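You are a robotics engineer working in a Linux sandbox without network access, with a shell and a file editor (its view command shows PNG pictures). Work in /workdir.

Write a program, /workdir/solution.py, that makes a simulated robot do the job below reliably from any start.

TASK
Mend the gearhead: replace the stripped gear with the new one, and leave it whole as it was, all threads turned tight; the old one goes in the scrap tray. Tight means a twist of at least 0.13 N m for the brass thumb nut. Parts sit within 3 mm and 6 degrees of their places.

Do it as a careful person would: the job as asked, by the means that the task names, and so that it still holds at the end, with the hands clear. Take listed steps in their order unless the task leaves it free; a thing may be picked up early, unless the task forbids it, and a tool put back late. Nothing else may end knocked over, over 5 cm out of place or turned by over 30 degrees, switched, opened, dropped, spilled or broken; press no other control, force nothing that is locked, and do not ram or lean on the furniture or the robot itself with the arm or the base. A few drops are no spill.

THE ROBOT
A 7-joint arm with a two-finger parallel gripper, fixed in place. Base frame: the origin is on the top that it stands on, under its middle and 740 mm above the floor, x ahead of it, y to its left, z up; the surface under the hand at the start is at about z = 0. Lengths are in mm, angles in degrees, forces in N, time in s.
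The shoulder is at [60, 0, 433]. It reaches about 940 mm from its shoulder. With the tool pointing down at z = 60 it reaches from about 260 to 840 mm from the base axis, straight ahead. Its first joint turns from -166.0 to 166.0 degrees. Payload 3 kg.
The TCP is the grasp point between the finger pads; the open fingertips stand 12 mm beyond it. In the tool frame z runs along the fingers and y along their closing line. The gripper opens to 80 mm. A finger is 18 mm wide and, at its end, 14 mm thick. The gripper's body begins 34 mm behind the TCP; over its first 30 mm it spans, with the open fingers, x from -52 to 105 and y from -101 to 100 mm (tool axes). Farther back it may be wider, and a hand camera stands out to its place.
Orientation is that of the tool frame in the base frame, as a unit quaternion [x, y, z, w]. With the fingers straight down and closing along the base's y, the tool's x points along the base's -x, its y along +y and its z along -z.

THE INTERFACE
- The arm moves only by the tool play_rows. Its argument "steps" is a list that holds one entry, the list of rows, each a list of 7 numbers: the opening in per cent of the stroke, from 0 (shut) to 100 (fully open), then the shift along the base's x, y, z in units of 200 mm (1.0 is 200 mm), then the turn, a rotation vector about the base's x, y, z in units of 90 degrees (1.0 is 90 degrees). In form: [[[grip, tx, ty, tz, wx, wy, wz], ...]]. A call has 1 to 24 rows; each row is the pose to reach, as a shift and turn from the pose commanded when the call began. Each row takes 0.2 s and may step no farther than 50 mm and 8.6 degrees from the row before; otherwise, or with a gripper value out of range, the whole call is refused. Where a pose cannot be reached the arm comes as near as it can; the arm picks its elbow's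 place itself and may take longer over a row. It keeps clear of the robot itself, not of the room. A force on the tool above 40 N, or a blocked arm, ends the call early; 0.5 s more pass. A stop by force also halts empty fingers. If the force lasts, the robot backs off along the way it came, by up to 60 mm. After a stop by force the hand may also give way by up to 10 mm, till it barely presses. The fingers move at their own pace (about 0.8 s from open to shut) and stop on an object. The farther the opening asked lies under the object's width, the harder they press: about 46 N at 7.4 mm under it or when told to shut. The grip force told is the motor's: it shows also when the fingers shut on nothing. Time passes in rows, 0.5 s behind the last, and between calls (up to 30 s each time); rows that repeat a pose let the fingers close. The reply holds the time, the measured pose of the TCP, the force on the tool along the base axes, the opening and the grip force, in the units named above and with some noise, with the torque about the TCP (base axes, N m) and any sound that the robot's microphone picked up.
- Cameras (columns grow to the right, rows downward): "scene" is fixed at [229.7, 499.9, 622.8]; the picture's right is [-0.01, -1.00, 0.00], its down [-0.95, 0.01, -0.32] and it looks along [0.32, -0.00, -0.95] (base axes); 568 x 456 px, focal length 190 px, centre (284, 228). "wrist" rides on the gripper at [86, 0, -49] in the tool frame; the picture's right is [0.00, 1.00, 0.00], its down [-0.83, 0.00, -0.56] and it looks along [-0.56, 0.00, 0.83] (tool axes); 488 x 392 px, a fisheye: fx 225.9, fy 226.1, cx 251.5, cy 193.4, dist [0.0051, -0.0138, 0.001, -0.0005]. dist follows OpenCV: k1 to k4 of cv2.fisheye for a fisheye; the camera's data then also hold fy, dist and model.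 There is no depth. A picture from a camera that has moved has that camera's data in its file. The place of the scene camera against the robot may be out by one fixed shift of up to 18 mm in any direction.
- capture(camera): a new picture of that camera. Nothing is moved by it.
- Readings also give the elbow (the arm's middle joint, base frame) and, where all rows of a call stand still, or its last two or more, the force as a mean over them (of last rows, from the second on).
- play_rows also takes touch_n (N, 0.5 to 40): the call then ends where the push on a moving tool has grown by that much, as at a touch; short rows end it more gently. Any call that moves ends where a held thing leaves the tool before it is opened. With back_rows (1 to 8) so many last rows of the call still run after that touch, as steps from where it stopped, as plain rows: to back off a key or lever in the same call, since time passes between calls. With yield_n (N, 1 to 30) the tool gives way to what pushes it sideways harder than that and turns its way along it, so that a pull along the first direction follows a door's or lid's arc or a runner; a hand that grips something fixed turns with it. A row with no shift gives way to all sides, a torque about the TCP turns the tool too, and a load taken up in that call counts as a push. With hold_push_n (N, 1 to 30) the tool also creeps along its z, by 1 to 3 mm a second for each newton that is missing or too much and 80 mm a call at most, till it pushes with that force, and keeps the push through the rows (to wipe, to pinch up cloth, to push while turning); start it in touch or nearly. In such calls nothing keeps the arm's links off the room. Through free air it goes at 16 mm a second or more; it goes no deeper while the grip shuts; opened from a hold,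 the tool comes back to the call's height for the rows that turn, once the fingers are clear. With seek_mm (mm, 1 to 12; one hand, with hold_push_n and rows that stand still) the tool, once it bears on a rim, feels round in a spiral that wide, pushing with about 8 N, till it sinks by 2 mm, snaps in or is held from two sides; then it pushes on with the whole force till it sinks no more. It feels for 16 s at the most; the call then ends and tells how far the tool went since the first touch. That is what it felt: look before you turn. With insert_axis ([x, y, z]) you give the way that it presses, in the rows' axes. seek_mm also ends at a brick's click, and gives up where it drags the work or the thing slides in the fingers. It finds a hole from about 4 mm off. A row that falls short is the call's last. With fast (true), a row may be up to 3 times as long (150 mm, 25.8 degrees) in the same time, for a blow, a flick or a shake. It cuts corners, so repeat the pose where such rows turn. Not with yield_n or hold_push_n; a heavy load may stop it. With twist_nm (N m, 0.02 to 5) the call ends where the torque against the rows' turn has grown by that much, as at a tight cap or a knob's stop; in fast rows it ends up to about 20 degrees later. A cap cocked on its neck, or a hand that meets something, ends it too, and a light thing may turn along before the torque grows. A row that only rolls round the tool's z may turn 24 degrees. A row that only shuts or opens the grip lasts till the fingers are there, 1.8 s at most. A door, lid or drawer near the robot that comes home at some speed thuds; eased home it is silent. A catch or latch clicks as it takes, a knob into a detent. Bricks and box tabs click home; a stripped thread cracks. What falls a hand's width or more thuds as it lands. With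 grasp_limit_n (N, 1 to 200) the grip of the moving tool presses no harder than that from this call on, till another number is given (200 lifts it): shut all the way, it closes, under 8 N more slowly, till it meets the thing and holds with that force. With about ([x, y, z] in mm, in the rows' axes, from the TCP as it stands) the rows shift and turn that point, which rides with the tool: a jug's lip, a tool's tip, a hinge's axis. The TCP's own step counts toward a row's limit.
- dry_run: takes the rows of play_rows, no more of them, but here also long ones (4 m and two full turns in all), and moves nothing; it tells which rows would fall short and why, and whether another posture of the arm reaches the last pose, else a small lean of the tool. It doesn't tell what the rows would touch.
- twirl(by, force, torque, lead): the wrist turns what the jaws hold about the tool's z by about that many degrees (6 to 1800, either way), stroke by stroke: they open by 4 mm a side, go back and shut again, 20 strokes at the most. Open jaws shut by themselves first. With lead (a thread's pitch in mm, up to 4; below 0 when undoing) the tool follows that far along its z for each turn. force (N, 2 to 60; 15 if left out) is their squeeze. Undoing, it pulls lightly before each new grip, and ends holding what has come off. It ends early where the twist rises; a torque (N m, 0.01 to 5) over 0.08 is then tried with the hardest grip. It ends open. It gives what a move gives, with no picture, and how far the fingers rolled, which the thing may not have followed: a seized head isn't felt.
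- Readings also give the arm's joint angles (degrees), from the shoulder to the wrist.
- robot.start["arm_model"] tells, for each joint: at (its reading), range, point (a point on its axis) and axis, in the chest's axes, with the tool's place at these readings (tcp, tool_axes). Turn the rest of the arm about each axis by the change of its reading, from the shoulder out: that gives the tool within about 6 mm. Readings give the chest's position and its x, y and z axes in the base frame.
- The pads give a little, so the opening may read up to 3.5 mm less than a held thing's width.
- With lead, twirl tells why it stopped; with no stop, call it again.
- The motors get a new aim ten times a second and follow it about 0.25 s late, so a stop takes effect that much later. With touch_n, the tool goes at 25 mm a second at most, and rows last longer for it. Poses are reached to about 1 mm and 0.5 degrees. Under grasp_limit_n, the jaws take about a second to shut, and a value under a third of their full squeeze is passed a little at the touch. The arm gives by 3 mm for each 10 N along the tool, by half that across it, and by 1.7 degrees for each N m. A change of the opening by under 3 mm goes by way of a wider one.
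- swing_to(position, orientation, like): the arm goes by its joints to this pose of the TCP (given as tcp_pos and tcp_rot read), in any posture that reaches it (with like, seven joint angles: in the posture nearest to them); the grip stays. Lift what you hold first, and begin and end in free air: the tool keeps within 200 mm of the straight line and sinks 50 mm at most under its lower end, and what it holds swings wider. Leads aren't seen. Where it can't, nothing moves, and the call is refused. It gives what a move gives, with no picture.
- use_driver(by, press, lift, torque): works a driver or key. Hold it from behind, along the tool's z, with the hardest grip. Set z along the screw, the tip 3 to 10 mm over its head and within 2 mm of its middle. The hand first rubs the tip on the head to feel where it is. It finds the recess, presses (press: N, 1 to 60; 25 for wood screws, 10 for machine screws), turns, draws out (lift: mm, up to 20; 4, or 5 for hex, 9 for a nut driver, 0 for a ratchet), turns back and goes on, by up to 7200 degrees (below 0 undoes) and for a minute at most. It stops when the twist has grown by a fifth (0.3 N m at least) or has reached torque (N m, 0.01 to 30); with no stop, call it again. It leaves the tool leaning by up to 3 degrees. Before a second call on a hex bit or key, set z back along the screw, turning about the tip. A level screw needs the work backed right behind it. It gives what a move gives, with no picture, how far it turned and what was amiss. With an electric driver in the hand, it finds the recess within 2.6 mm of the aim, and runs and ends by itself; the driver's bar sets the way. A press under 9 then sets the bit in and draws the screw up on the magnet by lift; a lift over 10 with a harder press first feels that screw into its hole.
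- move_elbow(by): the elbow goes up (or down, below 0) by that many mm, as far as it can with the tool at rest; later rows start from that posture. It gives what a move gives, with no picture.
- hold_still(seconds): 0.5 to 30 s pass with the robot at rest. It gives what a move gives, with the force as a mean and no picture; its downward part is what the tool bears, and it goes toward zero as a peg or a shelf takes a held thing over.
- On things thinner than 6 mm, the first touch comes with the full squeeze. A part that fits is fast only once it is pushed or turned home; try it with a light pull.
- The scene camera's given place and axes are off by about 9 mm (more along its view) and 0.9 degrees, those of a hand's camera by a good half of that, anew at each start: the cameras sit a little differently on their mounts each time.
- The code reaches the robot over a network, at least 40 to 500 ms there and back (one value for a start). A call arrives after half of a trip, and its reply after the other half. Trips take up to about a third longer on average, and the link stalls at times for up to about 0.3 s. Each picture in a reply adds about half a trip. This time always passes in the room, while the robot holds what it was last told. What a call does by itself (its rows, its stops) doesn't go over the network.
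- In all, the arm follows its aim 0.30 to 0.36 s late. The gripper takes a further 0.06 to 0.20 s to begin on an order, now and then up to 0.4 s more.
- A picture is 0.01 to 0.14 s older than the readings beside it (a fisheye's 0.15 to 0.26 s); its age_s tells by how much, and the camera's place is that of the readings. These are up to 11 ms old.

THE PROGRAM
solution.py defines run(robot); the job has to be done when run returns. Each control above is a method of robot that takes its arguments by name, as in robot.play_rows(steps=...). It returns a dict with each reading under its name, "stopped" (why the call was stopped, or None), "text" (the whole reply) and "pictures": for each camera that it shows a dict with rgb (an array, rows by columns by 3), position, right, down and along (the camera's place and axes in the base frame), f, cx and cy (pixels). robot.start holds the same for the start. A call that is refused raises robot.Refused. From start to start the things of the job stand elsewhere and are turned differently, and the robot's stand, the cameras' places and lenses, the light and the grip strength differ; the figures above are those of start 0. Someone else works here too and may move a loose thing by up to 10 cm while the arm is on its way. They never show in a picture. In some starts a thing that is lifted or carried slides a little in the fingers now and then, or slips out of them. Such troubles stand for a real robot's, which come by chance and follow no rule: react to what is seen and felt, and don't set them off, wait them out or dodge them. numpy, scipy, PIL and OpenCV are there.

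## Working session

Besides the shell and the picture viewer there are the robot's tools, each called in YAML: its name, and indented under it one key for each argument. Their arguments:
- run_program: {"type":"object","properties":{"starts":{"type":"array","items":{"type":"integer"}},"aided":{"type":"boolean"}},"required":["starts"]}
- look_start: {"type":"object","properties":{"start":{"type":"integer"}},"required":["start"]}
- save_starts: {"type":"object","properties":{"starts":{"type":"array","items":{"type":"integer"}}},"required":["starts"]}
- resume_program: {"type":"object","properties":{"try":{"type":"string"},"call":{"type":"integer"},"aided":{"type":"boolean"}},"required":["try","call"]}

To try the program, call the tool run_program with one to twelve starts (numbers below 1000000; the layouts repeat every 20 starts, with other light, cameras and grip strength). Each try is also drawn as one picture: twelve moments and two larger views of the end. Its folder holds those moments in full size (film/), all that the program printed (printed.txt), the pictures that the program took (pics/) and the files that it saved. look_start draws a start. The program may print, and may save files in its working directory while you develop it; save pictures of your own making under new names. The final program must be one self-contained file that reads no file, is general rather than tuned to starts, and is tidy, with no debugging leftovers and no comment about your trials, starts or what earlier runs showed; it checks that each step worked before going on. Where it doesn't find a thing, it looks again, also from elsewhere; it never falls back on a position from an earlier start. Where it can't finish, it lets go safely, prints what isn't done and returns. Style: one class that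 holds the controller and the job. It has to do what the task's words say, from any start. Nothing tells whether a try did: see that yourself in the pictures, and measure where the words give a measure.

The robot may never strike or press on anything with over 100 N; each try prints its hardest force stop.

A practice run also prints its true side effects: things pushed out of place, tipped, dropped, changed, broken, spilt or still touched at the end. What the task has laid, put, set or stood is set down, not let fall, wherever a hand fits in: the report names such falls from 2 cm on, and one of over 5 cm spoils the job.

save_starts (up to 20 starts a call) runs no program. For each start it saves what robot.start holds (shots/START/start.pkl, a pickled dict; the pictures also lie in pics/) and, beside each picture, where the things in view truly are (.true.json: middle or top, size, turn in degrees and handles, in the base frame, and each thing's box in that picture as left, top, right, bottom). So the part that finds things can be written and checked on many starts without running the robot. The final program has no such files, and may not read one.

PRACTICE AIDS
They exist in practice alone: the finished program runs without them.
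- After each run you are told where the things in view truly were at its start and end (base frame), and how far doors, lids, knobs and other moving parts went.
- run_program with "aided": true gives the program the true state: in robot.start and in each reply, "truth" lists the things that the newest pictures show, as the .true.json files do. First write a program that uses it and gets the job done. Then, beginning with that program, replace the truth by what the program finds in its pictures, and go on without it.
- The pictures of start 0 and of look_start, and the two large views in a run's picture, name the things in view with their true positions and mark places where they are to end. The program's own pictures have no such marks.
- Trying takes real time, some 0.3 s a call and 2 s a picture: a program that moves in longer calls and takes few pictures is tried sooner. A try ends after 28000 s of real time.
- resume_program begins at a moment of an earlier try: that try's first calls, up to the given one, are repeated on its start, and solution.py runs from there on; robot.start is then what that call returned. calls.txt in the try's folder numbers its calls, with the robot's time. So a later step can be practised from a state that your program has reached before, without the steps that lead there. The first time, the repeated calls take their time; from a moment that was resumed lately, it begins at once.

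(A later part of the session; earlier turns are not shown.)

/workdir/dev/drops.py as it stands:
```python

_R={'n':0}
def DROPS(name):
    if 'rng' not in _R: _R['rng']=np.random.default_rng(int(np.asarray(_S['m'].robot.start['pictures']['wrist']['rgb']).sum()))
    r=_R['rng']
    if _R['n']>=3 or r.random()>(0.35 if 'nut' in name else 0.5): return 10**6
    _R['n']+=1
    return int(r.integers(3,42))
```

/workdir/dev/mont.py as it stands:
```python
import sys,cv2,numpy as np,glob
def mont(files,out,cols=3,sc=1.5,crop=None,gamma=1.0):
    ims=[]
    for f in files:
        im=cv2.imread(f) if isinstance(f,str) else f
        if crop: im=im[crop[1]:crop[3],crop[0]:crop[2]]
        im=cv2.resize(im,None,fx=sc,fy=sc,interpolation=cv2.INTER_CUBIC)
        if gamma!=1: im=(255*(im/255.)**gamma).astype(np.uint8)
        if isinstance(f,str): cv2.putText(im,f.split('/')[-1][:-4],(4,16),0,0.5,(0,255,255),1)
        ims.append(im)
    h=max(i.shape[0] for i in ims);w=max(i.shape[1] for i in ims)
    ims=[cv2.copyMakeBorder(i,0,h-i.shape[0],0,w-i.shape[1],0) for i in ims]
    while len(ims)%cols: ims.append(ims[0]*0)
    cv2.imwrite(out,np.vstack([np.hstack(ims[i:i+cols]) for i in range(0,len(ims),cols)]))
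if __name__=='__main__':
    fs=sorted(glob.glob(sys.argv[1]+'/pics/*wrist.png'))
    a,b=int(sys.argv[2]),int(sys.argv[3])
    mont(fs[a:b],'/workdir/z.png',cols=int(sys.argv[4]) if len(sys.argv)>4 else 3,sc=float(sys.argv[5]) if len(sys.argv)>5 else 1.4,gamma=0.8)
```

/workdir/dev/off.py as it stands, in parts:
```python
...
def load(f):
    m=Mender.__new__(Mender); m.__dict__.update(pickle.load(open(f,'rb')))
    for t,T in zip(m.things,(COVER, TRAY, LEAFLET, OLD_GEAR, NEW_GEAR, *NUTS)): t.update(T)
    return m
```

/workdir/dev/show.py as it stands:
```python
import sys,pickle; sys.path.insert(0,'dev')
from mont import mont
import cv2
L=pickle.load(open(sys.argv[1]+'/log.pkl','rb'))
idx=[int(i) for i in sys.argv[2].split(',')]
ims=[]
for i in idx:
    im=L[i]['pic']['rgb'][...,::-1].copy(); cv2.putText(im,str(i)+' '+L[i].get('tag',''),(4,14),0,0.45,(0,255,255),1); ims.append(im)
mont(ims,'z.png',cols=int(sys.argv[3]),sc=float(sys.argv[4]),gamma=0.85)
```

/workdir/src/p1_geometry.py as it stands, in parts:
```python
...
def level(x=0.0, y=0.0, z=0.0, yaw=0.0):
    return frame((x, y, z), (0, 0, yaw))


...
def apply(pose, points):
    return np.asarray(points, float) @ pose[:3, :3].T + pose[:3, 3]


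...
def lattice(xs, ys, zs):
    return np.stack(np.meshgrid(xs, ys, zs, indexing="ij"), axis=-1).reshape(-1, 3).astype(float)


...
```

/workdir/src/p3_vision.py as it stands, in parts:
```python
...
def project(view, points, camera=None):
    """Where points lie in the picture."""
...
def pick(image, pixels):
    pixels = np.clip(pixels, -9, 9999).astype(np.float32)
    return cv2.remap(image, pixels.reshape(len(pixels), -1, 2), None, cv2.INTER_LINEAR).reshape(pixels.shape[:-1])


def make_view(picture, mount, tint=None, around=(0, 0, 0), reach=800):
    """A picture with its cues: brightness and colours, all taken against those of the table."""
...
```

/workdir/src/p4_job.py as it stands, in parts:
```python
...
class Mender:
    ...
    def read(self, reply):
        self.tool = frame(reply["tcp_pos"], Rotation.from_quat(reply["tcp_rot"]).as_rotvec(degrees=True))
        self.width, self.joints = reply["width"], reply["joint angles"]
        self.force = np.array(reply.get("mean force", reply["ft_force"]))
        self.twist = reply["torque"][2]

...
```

```bash
cd /workdir && head -12 runs/027_start63/log.txt | cut -c1-140; grep -h calibrate runs/02[257]*/log.txt | awk '{print $5}' | sort | tr '\n' ' '; echo; python3 dev/show.py runs/027_start63 0,1,2 3 1.0; echo; awk '$1>=40 && $1<=56' runs/027_start73/trace.txt | cut -c1-200;  awk '$1>=128 && $1<=140' runs/027_start73/trace.txt | cut -c1-250; tail -22 runs/027_start73/log.txt | head -12 | cut -c1-160
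```

```text
[0 0s p-1] STEP find the gearhead
[9 23s p3] untwist -36.400 -8.400 -8.200 0.374
[12 33s p4] untwist 42.500 14.500 16.100 0.224
[16 45s p5] untwist -50.100 -22.100 -22.400 0.412
[18 48s p6] TROUBLE the gearhead is not to be seen
[19 51s p6] STEP find the gearhead
[20 56s p6] untwist -38.400 -10.400 -12.700 0.548
[24 67s p7] untwist 55.300 27.300 27.800 0.361
[29 78s p9] untwist 30.900 2.900 2.600 0.436
[32 86s p10] untwist -32.500 -4.500 -4.800 0.224
[35 96s p11] untwist 45.300 17.300 18.900 0.316
[39 108s p12] untwist -47.600 -19.600 -19.900 0.640
0.835 0.846 0.853 0.860 0.862 0.872 0.873 0.874 0.882 0.882 0.883 0.883 0.883 0.885 0.885 0.886 0.889 0.894 0.895 0.897 0.898 0.898 0.899 0.901 0.904 0.905 0.910 0.912 0.916 

40 play_ 3  t 132.1 [433.9, 164.7, 56.9] yaw 134.9 [0.  0.1] F [1.1, 0.0, 0.1] Tz 0.0 w 32.4 0.1 j [30, 34, 0, 146, 31, 0, 44]  
41 play_ 15  t 136.1 [435.4, 21.4, 201.6] yaw 113.8 [-0.2  0.1] F [0.17, 0.02, -0.15] Tz -0.03 w 31.6 0.0 j [40, 2, -37, 160, 2, 19, 68]  
42 pic 9 [('steel outpu', [478.0, 26.0, 134.0], 0), ('gearhead co', [495.0, 42.0, 130.0], 0), ('brass thumb', [436.0, 22.0, 153.0], 0), ('gearhead ca', [495.0, 42.0, 83.0], 0)]
43 play_ 9 {'touch_n': 8} t 139.0 [436.0, 21.5, 166.2] yaw 112.8 [0.4 0. ] F [-0.8, 1.5, 1.9] Tz 0.02 w 27.7 0.0 j [38, 11, -29, 158, 25, 13, 52]  
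44 play_ 22  t 143.2 [436.3, 21.0, 165.8] yaw -54.0 [ 0. -0.] F [0.0, 0.1, 0.8] Tz 0.01 w 26.5 0.1 j [-1, 9, 4, 159, -3, 12, -121] stopped in row 16: the force on the tool passed its limit at 40 N (th
45 play_ 10 {'touch_n': 20} t 145.9 [437.1, 20.8, 211.3] yaw -54.0 [-0.1  0.1] F [-0.3, -0.9, 0.0] Tz -0.02 w 26.5 0.0 j [-2, -1, 5, 160, 0, 20, -123]  
46 play_ 4  t 147.9 [393.6, 57.0, 253.3] yaw -39.9 [-0.1 -0.2] F [-0.67, 0.23, 0.29] Tz 0.01 w 26.5 0.1 j [4, -16, 7, 167, 4, 28, -133]  
47 pic 10 [('steel outpu', [478.0, 26.0, 134.0], 0), ('gearhead co', [495.0, 42.0, 130.0], 0), ('brass thumb', [436.0, 22.0, 154.0], 0)]
48 play_ 5  t 150.3 [452.3, -10.8, 229.3] yaw -60.3 [0.1 0.2] F [0.66, -0.36, -0.3] Tz -0.01 w 26.5 0.0 j [-4, -2, 3, 158, 0, 25, -122]  
49 pic 11 [('steel outpu', [478.0, 26.0, 134.0], 0), ('gearhead co', [495.0, 42.0, 130.0], 0), ('brass thumb', [436.0, 22.0, 154.0], 0), ('gearhead ca', [495.0, 42.0, 83.0], 0)]
50 play_ 21  t 156.7 [437.2, 20.3, 203.3] yaw 136.8 [-0.1 -0.1] F [0.0, -0.6, -1.0] Tz 0.0 w 30.6 0.1 j [-3, 1, 6, 160, -1, 19, 47]  
51 play_ 5  t 158.6 [435.1, 23.2, 199.7] yaw 113.4 [-0.2  0.1] F [0.04, 0.18, -0.01] Tz 0.0 w 30.6 0.0 j [-2, 2, 6, 160, -1, 18, 71]  
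52 pic 12 [('steel outpu', [478.0, 26.0, 134.0], 0), ('gearhead co', [495.0, 42.0, 130.0], 0), ('brass thumb', [436.0, 22.0, 154.0], 0), ('gearhead ca', [495.0, 42.0, 83.0], 0)]
53 play_ 2  t 159.9 [434.9, 20.7, 199.9] yaw 113.4 [0.3 0.1] F [-0.1, -0.4, 0.0] Tz -0.03 w 26.6 0.2 j [-3, 2, 6, 161, 0, 18, 69]  
54 play_ 9 {'touch_n': 8} t 162.5 [437.4, 23.4, 167.3] yaw 113.4 [-0.3 -0.2] F [-0.5, -0.4, 0.3] Tz 0.02 w 26.6 0.1 j [-1, 9, 4, 159, -4, 12, 73]  
55 play_ 2  t 163.7 [435.6, 20.7, 167.3] yaw 113.4 [0.4 0.2] F [0.1, -0.3, 0.4] Tz 0.01 w 26.6 0.0 j [-3, 9, 5, 160, -2, 12, 71]  
56 play_ 22  t 169.4 [435.4, 21.7, 169.5] yaw 112.8 [-0.2 -0. ] F [-0.4, 0.4, 0.9] Tz 0.02 w 27.2 0.2 j [0, 8, 3, 160, -2, 12, 72]  
128 pic 26 [('stripped ge', [702.0, 189.0, 21.0], 0)]
129 play_ 20  t 345.9 [351.9, -150.5, 196.9] yaw -60.3 [-0.1 -0.1] F [-0.59, 0.0, 0.27] Tz 0.0 w 30.6 0.1 j [-16, -4, -12, 169, -3, 15, -145]  
130 play_ 5  t 347.7 [315.1, -128.3, 130.3] yaw -60.3 [-0.1 -0.1] F [-0.14, 0.23, 0.34] Tz 0.01 w 30.6 0.1 j [-28, 12, 7, 172, 18, -4, -159]  
131 pic 27 [('new gear', [267.0, -51.0, 17.0], 0)]
132 play_ 18  t 352.9 [317.7, -55.7, 96.2] yaw -179.4 [-0.2 -0.2] F [-0.8, 0.51, -0.25] Tz 0.01 w 30.6 0.1 j [2, 25, 2, 154, 119, -1, -115]  
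133 pic 28 [('new gear', [267.0, -51.0, 17.0], 0)]
134 play_ 8  t 361.1 [282.3, -52.4, 47.8] yaw 179.5 [ 0.4 25.1] F [0.2, -0.16, -0.73] Tz 0.0 w 58.8 0.1 j [-20, 50, 15, 130, 151, -30, -158]  
135 pic 29 [('new gear', [267.0, -51.0, 17.0], 0)]
136 play_ 2  t 362.6 [280.5, -51.1, 46.8] yaw -179.9 [-0.3 25.1] F [0.6, -0.2, 0.0] Tz 0.04 w 58.8 0.1 j [-19, 50, 14, 130, 150, -30, -157]  
137 play_ 7 {'touch_n': 8} t 364.2 [278.1, -51.2, 38.6] yaw 180.0 [-0.3 24.6] F [-0.8, -0.2, -0.3] Tz 0.0 w 58.8 0.0 j [-18, 51, 14, 130, 150, -28, -156] stopped in row 5: the arm was blocked (hand on something outside); the commanded pose is n 
138 play_ 9 {'touch_n': 20} t 366.7 [278.9, -51.4, 83.9] yaw 180.0 [-0.2 24.6] F [-0.7, -0.1, -0.6] Tz -0.01 w 58.8 0.0 j [-22, 43, 18, 135, 151, -32, -157]  
139 play_ 21  t 370.9 [318.4, -110.1, 110.8] yaw -94.6 [-0.5  6.8] F [0.3, 0.1, 0.3] Tz 0.01 w 58.8 0.0 j [-60, 40, 49, 148, 107, -33, -209]  
140 play_ 10 {'touch_n': 20} t 372.3 [317.6, -109.9, 118.4] yaw -94.8 [-0.6  6.2] F [0.0, -0.8, -0.6] Tz 0.0 w 58.8 0.0 j [-61, 38, 51, 149, 108, -32, -210]  
[100 286s p18] STEP put the stripped gear in the scrap tray
[104 293s p20]   at home 0.542 [-0.53  0.18  0.  ]
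[104 293s p20]   results [(0.55, 0), (0.58, 0), (0.48, 4)]
[104 293s p20] locate stripped gear 0.582 [503.67  52.03  98.  ] 0.000 TRUE [504.0, 52.0, 115.0] 0 -135.000
[113 314s p21]   TRUE in hand stripped gear [-0.8 -0.3 17.6] 0
[116 319s p22] tray [700.8  189.56]
[120 328s p23] set_down -0.242
[124 333s p24] tray [700.8  189.56]
[128 339s p26]   results [(0.71, 0)]
[128 339s p26] locate stripped gear 0.709 [700.85 188.71   4.  ] 0.000 TRUE [702.0, 189.0, 21.0] 0 -75.000
[128 339s p26] STEP fit the new gear
[133 353s p28]   results [(0.85, 0)]
```

View /workdir/z.png

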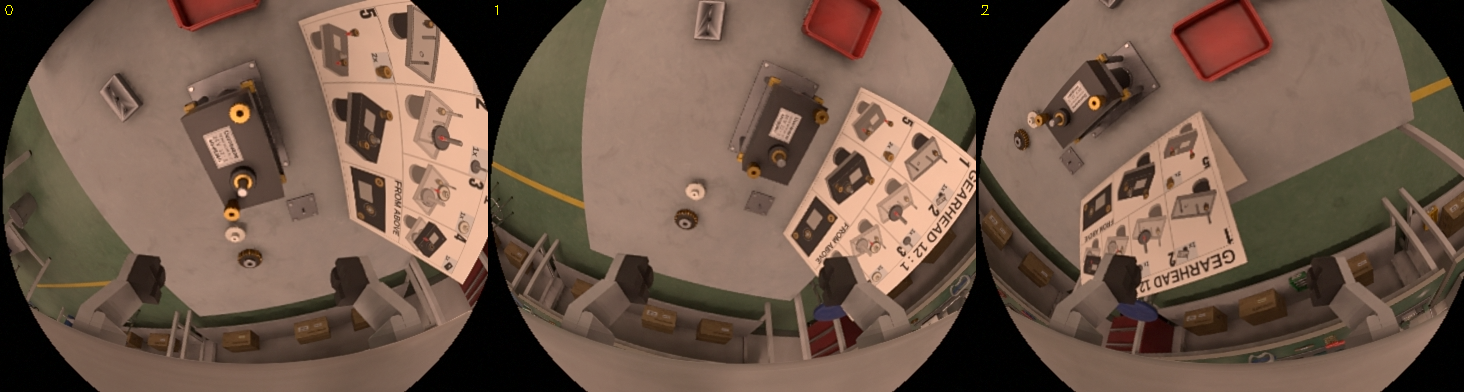

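save_starts:
  starts: [63,100,101,102,103,104,105,106,107,108,109,110,111,112,113,114,115,116,117,118]

```text
shots/63: start.pkl, pics/000_scene.true.json, pics/000_wrist.true.json
shots/100: start.pkl, pics/000_scene.true.json, pics/000_wrist.true.json
shots/101: start.pkl, pics/000_scene.true.json, pics/000_wrist.true.json
shots/102: start.pkl, pics/000_scene.true.json, pics/000_wrist.true.json
shots/103: start.pkl, pics/000_scene.true.json, pics/000_wrist.true.json
shots/104: start.pkl, pics/000_scene.true.json, pics/000_wrist.true.json
shots/105: start.pkl, pics/000_scene.true.json, pics/000_wrist.true.json
shots/106: start.pkl, pics/000_scene.true.json, pics/000_wrist.true.json
shots/107: start.pkl, pics/000_scene.true.json, pics/000_wrist.true.json
shots/108: start.pkl, pics/000_scene.true.json, pics/000_wrist.true.json
shots/109: start.pkl, pics/000_scene.true.json, pics/000_wrist.true.json
shots/110: start.pkl, pics/000_scene.true.json, pics/000_wrist.true.json
shots/111: start.pkl, pics/000_scene.true.json, pics/000_wrist.true.json
shots/112: start.pkl, pics/000_scene.true.json, pics/000_wrist.true.json
shots/113: start.pkl, pics/000_scene.true.json, pics/000_wrist.true.json
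shots/114: start.pkl, pics/000_scene.true.json, pics/000_wrist.true.json
shots/115: start.pkl, pics/000_scene.true.json, pics/000_wrist.true.json
shots/116: start.pkl, pics/000_scene.true.json, pics/000_wrist.true.json
shots/117: start.pkl, pics/000_scene.true.json, pics/000_wrist.true.json
shots/118: start.pkl, pics/000_scene.true.json, pics/000_wrist.true.json
```

save_starts:
  starts: [119,120,121,122,123,124,125,126,127,128,129,130,131,132,133,134,135,136,137,138]

```text
shots/119: start.pkl, pics/000_scene.true.json, pics/000_wrist.true.json
shots/120: start.pkl, pics/000_scene.true.json, pics/000_wrist.true.json
shots/121: start.pkl, pics/000_scene.true.json, pics/000_wrist.true.json
shots/122: start.pkl, pics/000_scene.true.json, pics/000_wrist.true.json
shots/123: start.pkl, pics/000_scene.true.json, pics/000_wrist.true.json
shots/124: start.pkl, pics/000_scene.true.json, pics/000_wrist.true.json
shots/125: start.pkl, pics/000_scene.true.json, pics/000_wrist.true.json
shots/126: start.pkl, pics/000_scene.true.json, pics/000_wrist.true.json
shots/127: start.pkl, pics/000_scene.true.json, pics/000_wrist.true.json
shots/128: start.pkl, pics/000_scene.true.json, pics/000_wrist.true.json
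shots/129: start.pkl, pics/000_scene.true.json, pics/000_wrist.true.json
shots/130: start.pkl, pics/000_scene.true.json, pics/000_wrist.true.json
shots/131: start.pkl, pics/000_scene.true.json, pics/000_wrist.true.json
shots/132: start.pkl, pics/000_scene.true.json, pics/000_wrist.true.json
shots/133: start.pkl, pics/000_scene.true.json, pics/000_wrist.true.json
shots/134: start.pkl, pics/000_scene.true.json, pics/000_wrist.true.json
shots/135: start.pkl, pics/000_scene.true.json, pics/000_wrist.true.json
shots/136: start.pkl, pics/000_scene.true.json, pics/000_wrist.true.json
shots/137: start.pkl, pics/000_scene.true.json, pics/000_wrist.true.json
shots/138: start.pkl, pics/000_scene.true.json, pics/000_wrist.true.json
```

save_starts:
  starts: [139,140,141,142,143,144,145,146,147,148,149,150,151,152,153,154,155,156,157,158]

```text
shots/139: start.pkl, pics/000_scene.true.json, pics/000_wrist.true.json
shots/140: start.pkl, pics/000_scene.true.json, pics/000_wrist.true.json
shots/141: start.pkl, pics/000_scene.true.json, pics/000_wrist.true.json
shots/142: start.pkl, pics/000_scene.true.json, pics/000_wrist.true.json
shots/143: start.pkl, pics/000_scene.true.json, pics/000_wrist.true.json
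shots/144: start.pkl, pics/000_scene.true.json, pics/000_wrist.true.json
shots/145: start.pkl, pics/000_scene.true.json, pics/000_wrist.true.json
shots/146: start.pkl, pics/000_scene.true.json, pics/000_wrist.true.json
shots/147: start.pkl, pics/000_scene.true.json, pics/000_wrist.true.json
shots/148: start.pkl, pics/000_scene.true.json, pics/000_wrist.true.json
shots/149: start.pkl, pics/000_scene.true.json, pics/000_wrist.true.json
shots/150: start.pkl, pics/000_scene.true.json, pics/000_wrist.true.json
shots/151: start.pkl, pics/000_scene.true.json, pics/000_wrist.true.json
shots/152: start.pkl, pics/000_scene.true.json, pics/000_wrist.true.json
shots/153: start.pkl, pics/000_scene.true.json, pics/000_wrist.true.json
shots/154: start.pkl, pics/000_scene.true.json, pics/000_wrist.true.json
shots/155: start.pkl, pics/000_scene.true.json, pics/000_wrist.true.json
shots/156: start.pkl, pics/000_scene.true.json, pics/000_wrist.true.json
shots/157: start.pkl, pics/000_scene.true.json, pics/000_wrist.true.json
shots/158: start.pkl, pics/000_scene.true.json, pics/000_wrist.true.json
```

```bash
cd /workdir && cat > dev/t25.py <<'E'
exec(open('dev/lib.py').read())
S=sorted(int(f.split('/')[1]) for f in glob.glob('shots/*/start.pkl')); R=[]; ims=[]
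for s in S:
    st=pickle.load(open('shots/%d/start.pkl'%s,'rb')); row=[s]
    T={}
    for f in glob.glob('shots/%d/pics/*.true.json'%(s%20)):
        j=json.load(open(f))
        for t in (j if isinstance(j,list) else j.get('things',j.get('truth'))): T[t['name']]=t
    c=T['gearhead cover']; head=level(*c['centre'][:2],0,c['yaw'])
    for cam in ('wrist','scene'):
        p=st['pictures'][cam]; v=make_view(p,np.zeros(6))
        r,g,b=np.log(cv2.GaussianBlur(np.asarray(p['rgb'],np.float32),(0,0),.7)+4).transpose(2,0,1); Y,Rd=(r+g)/2-b,r-g
        px=project(v,apply(head,lattice(range(-350,350,10),range(-260,100,10),[0]))); ok=pick(v['open'],px)>.9
        t=[np.median(pick(i,px)[ok]) if ok.sum()>200 else np.nan for i in (Y,Rd,g)]
        row+=[*t,*(v['tint']-t[:2])]
        if cam=='wrist':
            sl=np.s_[int(p['cy']+.74*p['f']):int(p['cy']+.84*p['f']),int(p['cx']-40):int(p['cx']+40)]
            row+=[np.median(Y[sl])-t[0],np.median(Rd[sl])-t[1],np.median(g[sl])-t[2]]; ims.append(np.asarray(p['rgb'])[::3,::3,::-1])
    R.append(row)
R=np.array(R); np.set_printoptions(precision=2)
print('s  wY wR wG errY errR handY handR handG | sY sR sG errY errR')
print(np.nanpercentile(R,[0,5,50,95,100],axis=0))
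print(R[(np.abs(R[:,[4,5,12,13]])>.03).any(axis=1)])
ims=[cv2.resize(i,(160,128)) for i in ims]; ims+=[ims[0]*0]*(-len(ims)%10)
cv2.imwrite('z.png',np.vstack([np.hstack(ims[i:i+10]) for i in range(0,len(ims),10)]))
E
python3 dev/t25.py 2>&1 | tail -40
```

```text
s  wY wR wG errY errR handY handR handG | sY sR sG errY errR
[[  0.    -0.13  -0.13   4.06  -0.28  -0.24   0.02  -0.04  -0.7   -0.12  -0.12   4.45  -0.01  -0.01]
 [  3.95  -0.1   -0.07   4.41  -0.01  -0.01   0.02  -0.04  -0.5   -0.1   -0.08   4.58  -0.01  -0.  ]
 [118.5   -0.03  -0.02   4.7   -0.    -0.     0.03   0.    -0.2   -0.03  -0.02   4.79   0.     0.  ]
 [154.05   0.06   0.04   4.97   0.     0.     0.07   0.02   0.12   0.07   0.03   4.98   0.02   0.02]
 [158.     0.28   0.24   5.02   0.     0.01   0.08   0.05   0.51   0.09   0.06   5.03   0.02   0.03]]
[[63.    0.28  0.24  4.58 -0.28 -0.24  0.04  0.03 -0.2  -0.06 -0.08  4.78  0.02  0.02]]
```

View /workdir/z.png

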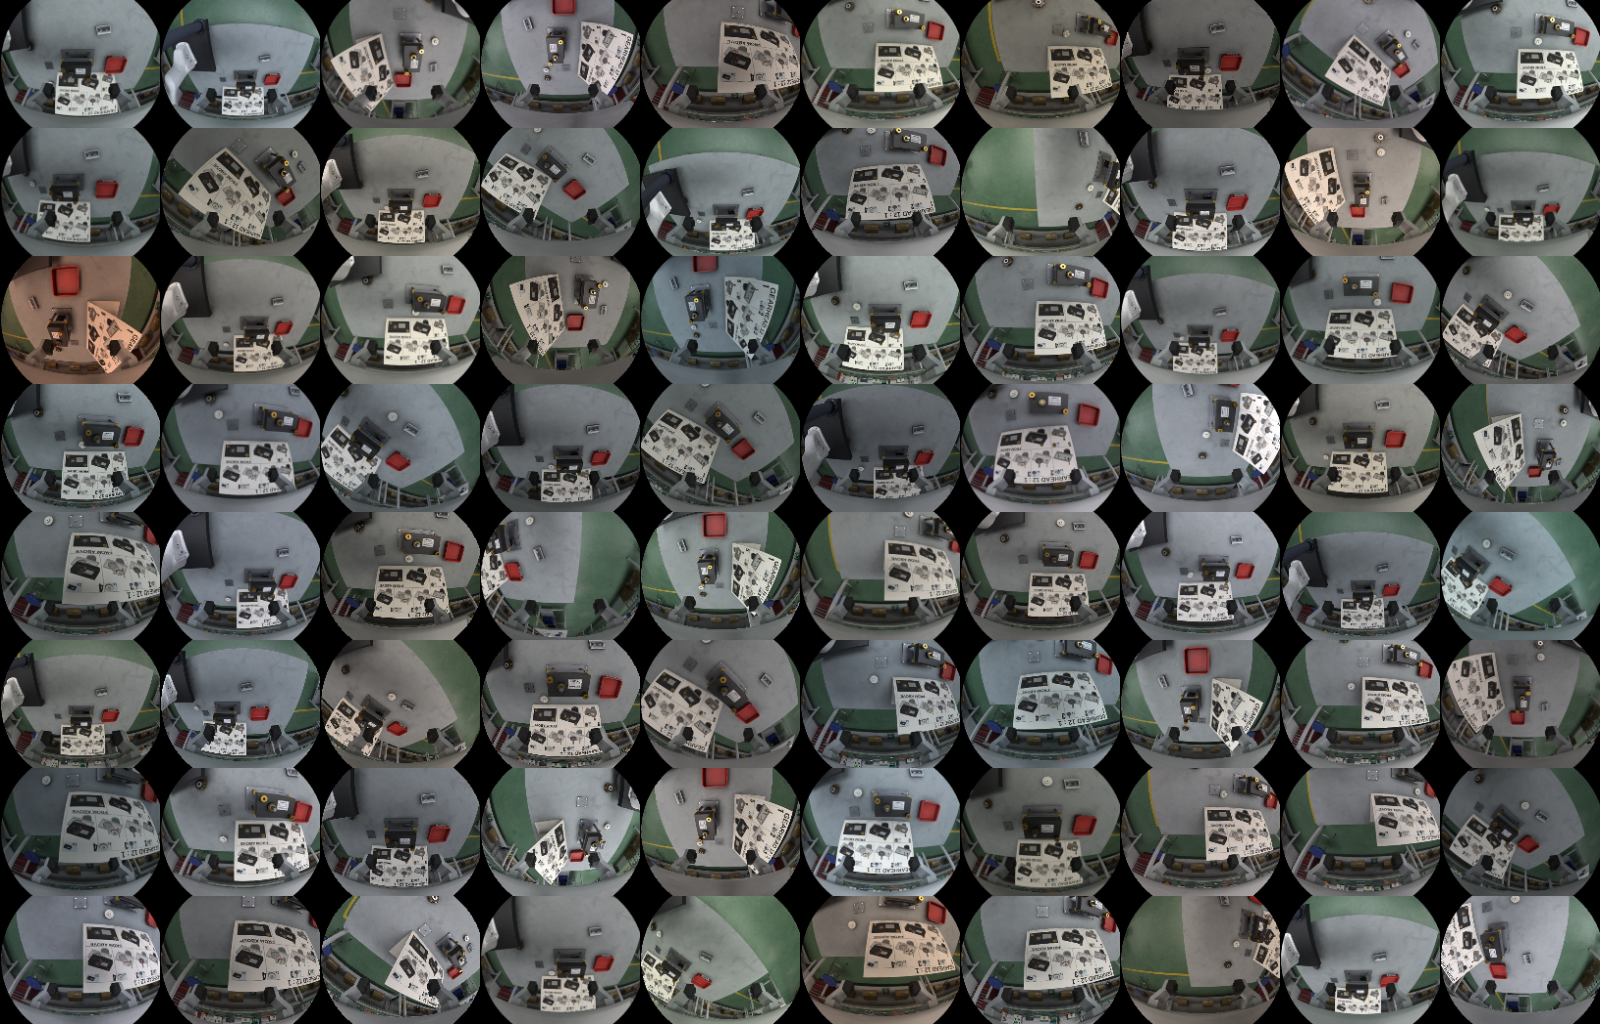

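```bash
cd /workdir && wc -l src/*.py dev/shim.py dev/drops.py && cat build.sh && cat src/p1_geometry.py src/p2_things.py
```

```text
  131 src/p1_geometry.py
  142 src/p2_things.py
  330 src/p3_vision.py
  947 src/p4_job.py
   60 dev/shim.py
    8 dev/drops.py
 1618 total
#!/bin/sh
cd /workdir; cat src/p1_*.py src/p2_*.py src/p3_*.py src/p4_*.py dev/shim.py $1 > solution.py; python3 -m py_compile solution.py
"""Mend a gearhead: take off the thumb nuts and the cover, swap the stripped gear, close it up again.

Lengths are in mm, angles in degrees. A pose is a 4x4 matrix. A solid is a convex body, given as rows
(n, d) with n.p + d <= 0 inside. The gearhead's frame lies on the table under the middle of the case,
with x along its long side; a loose part's frame lies in the middle of its underside.
"""
import cv2
import numpy as np
from numpy.linalg import inv, norm
from scipy.optimize import least_squares
from scipy.spatial.transform import Rotation


# ---------------------------------------------------------------- geometry

def frame(origin=(0, 0, 0), turn=(0, 0, 0)):
    """The pose with this origin and this rotation vector."""
    pose = np.eye(4)
    pose[:3, :3] = Rotation.from_rotvec(np.array(turn, float), degrees=True).as_matrix()
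    pose[:3, 3] = origin
    return pose


def level(x=0.0, y=0.0, z=0.0, yaw=0.0):
    return frame((x, y, z), (0, 0, yaw))


def lean(angle):
    return frame(turn=(0, angle, 0))


def turn_of(pose):
    return Rotation.from_matrix(pose[:3, :3]).as_rotvec(degrees=True)


def shifted(pose, by):
    pose = pose.copy()
    pose[:3, 3] += by
    return pose


def raised(pose, by):
    return shifted(pose, (0, 0, by))


def apply(pose, points):
    return np.asarray(points, float) @ pose[:3, :3].T + pose[:3, 3]


def heading(vector):
    return np.degrees(np.arctan2(vector[1], vector[0]))


def tilt_of(pose):
    return np.degrees(np.arccos(np.clip(pose[2, 2], -1, 1)))


def wrap(angle):
    return (angle + 180) % 360 - 180


def ranked(results):
    """Results that begin with their score, the best first."""
    return sorted(results, key=lambda result: -result[0])


def steps_between(start, end, step=45.0, turn=8.0):
    """Poses on the straight way from one pose to another, no farther apart than this; the first is left out."""
    shift, rotation = end[:3, 3] - start[:3, 3], turn_of(end @ inv(start))
    count = int(max(norm(shift) / step, norm(rotation) / turn)) + 1
    return [frame(start[:3, 3] + shift * share, rotation * share) @ frame(turn=turn_of(start))
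            for share in np.arange(1, count + 1) / count]


def box(x0, x1, y0, y1, z0, z1):
    return np.array([[-1, 0, 0, x0], [1, 0, 0, -x1], [0, -1, 0, y0],
                     [0, 1, 0, -y1], [0, 0, -1, z0], [0, 0, 1, -z1]], float)


def drum(radius, z0, z1, x=0.0, y=0.0):
    around = ring(1, 0, 24)
    sides = np.c_[around, -radius - around @ (x, y, 0)]
    return np.vstack([sides, [0, 0, -1, z0], [0, 0, 1, -z1]])


def placed(pose, solids):
    back = inv(pose)
    return [solid @ back for solid in solids]


def clearance(points, solids):
    """A lower bound of the distance from any of the points to any of the solids."""
    return min((points @ solid[:, :3].T + solid[:, 3]).max(axis=-1).min() for solid in solids)


def hidden(points, eye, solids):
    """Which of the points have one of the solids between them and the eye."""
    mask = np.zeros(points.shape[:-1], bool)
    for solid in solids:
        near = points @ solid[:, :3].T + solid[:, 3]
        rate = solid[:, :3] @ eye + solid[:, 3] - near
        cross = -near / np.where(np.abs(rate) < 1e-9, 1e-9, rate)
        enter = np.where(rate <= -1e-9, cross, 0).max(axis=-1).clip(min=0)
        leave = np.where(rate > -1e-9, cross, 1).min(axis=-1).clip(max=1)
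        mask |= enter < leave
    return mask


def ring(radius, z, count=16, x=0.0, y=0.0):
    angle = np.arange(count) * 2 * np.pi / count
    return np.c_[x + radius * np.cos(angle), y + radius * np.sin(angle), np.full(count, float(z))]


def lattice(xs, ys, zs):
    return np.stack(np.meshgrid(xs, ys, zs, indexing="ij"), axis=-1).reshape(-1, 3).astype(float)


def line(start, end, count):
    """Points on a line, each with its tangent."""
    start, span = np.array(start, float), np.subtract(end, start)
    return np.c_[start + np.outer((np.arange(count) + 0.5) / count, span), np.tile(span / norm(span), (count, 1))]


def loop(corners, count):
    return np.vstack([line(corners[i - 1], corners[i], count) for i in range(len(corners))])


def rectangle(x0, x1, y0, y1, z, count):
    return loop([(x0, y0, z), (x1, y0, z), (x1, y1, z), (x0, y1, z)], count)


# ---------------------------------------------------------------- the things of the job
#
# marks:  what a thing looks like from afar: rows (cue, points on it, points beside it, low, high); the cue's
#         mean on it less that beside it counts for nothing at low and fully at high.
# edges:  its sharp edges, for measuring its pose.
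# drums:  the cylinders (radius, bottom, top) of a round part.
# size:   the radius of the place that it takes up.
# home:   a part's pose on the gearhead; mouth: how far above that it meets its pin, shaft or stud.
# floors: the heights at which it is looked for, the table's first.

DOWN = np.diag([1.0, -1.0, -1.0, 1.0])
NONE = np.zeros((0, 3))
STUDS = ((-56.0, 27.0), (56.0, -27.0))
SHAFT_X, PIN_X, MOTOR_X = 23.0, -13.5, -41.0
RIM_Z, GEAR_SEAT_Z, NUT_SEAT_Z, STUD_TOP_Z, SHAFT_TOP_Z, PIN_TOP_Z = 106.0, 98.0, 141.0, 153.0, 176.0, 132.5

COVER = {
    "name": "cover",
    "marks": [("bright", lattice(range(-38, 0, 6), range(-20, 6, 6), [35]),
               rectangle(-50, 9, -32, 17, 35, 6)[:, :3], 0.0, 0.4),
              ("brass", ring(8, 48, 8, SHAFT_X), ring(24, 35, 8, SHAFT_X), -0.05, 0.5),
              ("bright", rectangle(-80, 80, -50, 50, 35, 6)[:, :3], rectangle(-63, 63, -33, 33, 35, 6)[:, :3],
               -0.4, 0.15)],
    "edges": np.vstack([rectangle(-70, 70, -40, 40, 35, 24), rectangle(-42, 2, -24, 8, 35, 12)]),
    "bumps": [drum(17, 35.5, 48, SHAFT_X)] + [drum(11, 35.5, 59, x, y) for x, y in STUDS],
    "solids": [box(-70, 70, -40, 40, 0, 35), drum(16, 35, 48, SHAFT_X)],
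    "points": np.vstack([rectangle(-70, 70, -40, 40, z, 9)[:, :3] for z in (0, 35)]
                        + [lattice(range(-70, 71, 14), range(-40, 41, 10), [0])]),
    "handle": level(SHAFT_X, 0, 49.5), "width": 32.0, "squeeze": 200, "size": 81,
    "home": level(z=RIM_Z), "mouth": 38.0, "floors": (0, RIM_Z, 130, 155),
}
CLOSED_GEARHEAD = {
    "marks": [(cue, on + (0, 0, RIM_Z), off + (0, 0, RIM_Z), low, high) for cue, on, off, low, high in COVER["marks"]]
    + [("brass", ring(6, 161, 8, x, y), ring(22, 161, 8, x, y), 0.0, 0.6) for x, y in STUDS]
    + [("grey", rectangle(-95, 95, -62, 62, 141, 6)[:, :3], NONE, 0.3, 0.7)],
}
STAND = ([box(-101, 101, -61, 61, 0, 10), box(-77, 77, -46, 46, 0, RIM_Z), drum(7, 0, SHAFT_TOP_Z, SHAFT_X),
          drum(28, 0, 110, SHAFT_X), drum(3, 0, PIN_TOP_Z, PIN_X), drum(8, 0, 121, MOTOR_X)]
         + [drum(4, 0, STUD_TOP_Z, x, y) for x, y in STUDS]
         + [drum(10, 0, RIM_Z, x, y) for x in (-70, 70) for y in (-40, 40)])
GANTRY = box(-650, 650, 370, 430, 0, 570)
TRAY = {
    "name": "tray",
    "marks": [("red", rectangle(-65, 65, -55, 55, 38, 6)[:, :3], rectangle(-86, 86, -76, 76, 38, 6)[:, :3], 0.2, 1.0),
              ("red", lattice((-40, 0, 40), (-30, 0, 30), [20]), NONE, 0.2, 0.5)],
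    "solids": [box(-76, 76, -66, -58, 0, 42), box(-76, 76, 58, 66, 0, 42),
               box(-76, -68, -66, 66, 0, 42), box(68, 76, -66, 66, 0, 42)],
    "size": 100, "floors": (0,),
}


def on_leaflet(xs, zs):
    """Points in the plane of the leaflet's slanting front."""
    return np.array([(x, -97 + 0.573 * z, z) for x in xs for z in zs], float)


LEAFLET = {
    "marks": [("paper", on_leaflet(range(-195, 196, 26), [9]), on_leaflet(range(-195, 196, 26), [-12]), 0.1, 0.9),
              ("paper", on_leaflet(range(-195, 196, 26), [120]), NONE, 0.1, 0.6)]
    + [("paper", on_leaflet([side * 200], (9, 45, 80, 120)), on_leaflet([side * 226], (9, 45, 80, 120)), -0.1, 0.9)
       for side in (-1, 1)],
    "edges": loop([(-210, -96, 2), (210, -96, 2), (210, 54, 264), (-210, 54, 264)], 24),
    "bumps": [],
    "solids": [np.array([[-1, 0, 0, -211], [1, 0, 0, -211], [0, 0, 1, -266], [0, -0.868, 0.497, -85.0],
                         [0, 0.988, 0.157, -96.0]])],
}

BORE = 3.0


def round_part(name, drums, hue, **rest):
    """A part with a bore, widest in its second drum. rests: the tilts at which it can lie on the table."""
    radius, bottom, top = drums[1]
    middle = (bottom + top) / 2
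    return {"name": name, "drums": drums, "hue": hue, "middle": (0, 0, middle), "size": np.hypot(radius, 9),
            "marks": [(hue, ring(0.75 * radius, middle, 12), ring(1.2 * radius + 5, middle), 0.0, 1.0)],
            "solids": [drum(*each) for each in drums],
            "points": np.vstack([ring(radius, z) for radius, *ends in drums for z in ends]),
            "handle": level(z=drums[-1][2] + 1), "width": 2 * drums[-1][0], **rest}


NEW_GEAR, OLD_GEAR = (
    round_part(name, ((9.3, 0.0, 12.0), (22.2, 12.0, 22.0), (9.0, 22.0, 34.0)), hue, rests=(0, 42, 90, 139, 180),
               squeeze=30, home=level(PIN_X, 0, GEAR_SEAT_Z), mouth=PIN_TOP_Z - GEAR_SEAT_Z, floors=(0, GEAR_SEAT_Z))
    for name, hue in (("new gear", "cream"), ("stripped gear", "brass")))
NUTS = [round_part("thumb nut", ((7.5, 0.0, 10.0), (9.8, 10.0, 24.0)), "brass", rests=(0, 90, 180), squeeze=200,
                   handle=level(z=22),
                   home=level(x, y, NUT_SEAT_Z), mouth=STUD_TOP_Z - NUT_SEAT_Z, floors=(0, NUT_SEAT_Z))
        for x, y in STUDS]


# ---------------------------------------------------------------- how the work is done

SAFE_Z, HOVER, TRAY_FLOOR = 330.0, 32.0, 4.0
LEANS, TIPPING = np.arange(-20, 51, 2.5), 24.0
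PITCH, THREAD = 1.0, 6.9
STROKE, ROLL_OFF, ROLL_ON = 239.0, 70.0, -169.0
NUT_GRIP_Z, NUT_OPENING, NUT_SQUEEZE = 167.5, 27.0, 12.0
SNUG, TIGHT = 0.1, 0.24


# ---------------------------------------------------------------- the arm; the hand, in the tool's frame

PLINTH = box(-215, 149, -217, 217, 68, 102)
ARM_BASE = [PLINTH, drum(95, 0, 520, 60), box(-100, 135, -100, 100, 0, 245), box(-200, -125, -217, 217, 0, 900)]
UPPER_ARM, FOREARM, WRIST_BEND = 326.6, 392.8, -18.0
CAMERA_AT = (86.0, 0.0, -49.0)
WRIST_BACK, WRIST_OFFSET, WRIST_RADIUS, WRIST_SPAN = 207.0, 88.0, 50.0, (-20.0, 30.0, 80.0)
WRIST_REACH = (218.0, 690.0)
WRIST_ROLL = (-185.0, 95.0)
TWISTED = 28.0
HAND_BODY = np.vstack([
    lattice(np.linspace(-20, 20, 5), np.linspace(-102, 102, 18), [-34]),
    lattice((-32, 32), np.linspace(-102, 102, 14), (-47, -72, -100)),
    lattice([-53], (-18, 0, 18), (-38, -60, -82)),
    lattice((-20, 0, 20), (-102, 102), (-47, -72, -100)),
    lattice(np.linspace(70, 108, 4), (-20, -7, 7, 20), (-36, -58, -80)),
    lattice((40, 55), (-8, 8), (-70, -100)),
    lattice((-37, 0, 37), (-90, -65, -40), (-105, -125, -148)), lattice((-8, 8), (70, 102), [-124]),
    ring(47, -110), ring(47, -150), ring(55, -200), ring(55, -270)])


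def finger_points(opening):
    return np.vstack([lattice((-9.5, 0, 9.5), np.outer((-1, 1), opening / 2 + np.array([0, thick / 2, thick])).ravel(),
                              [z]) for z, thick in ((12, 14), (0, 15), (-11, 18), (-22, 24), (-33, 29))])


def finger_solids(opening):
    return [box(-11, 11, opening / 2 - 0.5, opening / 2 + 30, -60, 13),
            box(-11, 11, -opening / 2 - 30, 0.5 - opening / 2, -60, 13)]


def pointing_down(position, yaw):
    """The tool's pose with the fingers straight down and the camera's side heading this way."""
    return level(*position, yaw) @ DOWN


def yaw_and_lean(tool):
    """Splits the tool's orientation into a yaw and the rotation vector that then leans it."""
    axis = np.cross((0, 0, -1), tool[:3, 2])
    swing = axis / (norm(axis) + 1e-9) * np.degrees(np.arctan2(norm(axis), -tool[2, 2]))
    return heading((frame(turn=-swing) @ tool)[:, 0]), swing
```

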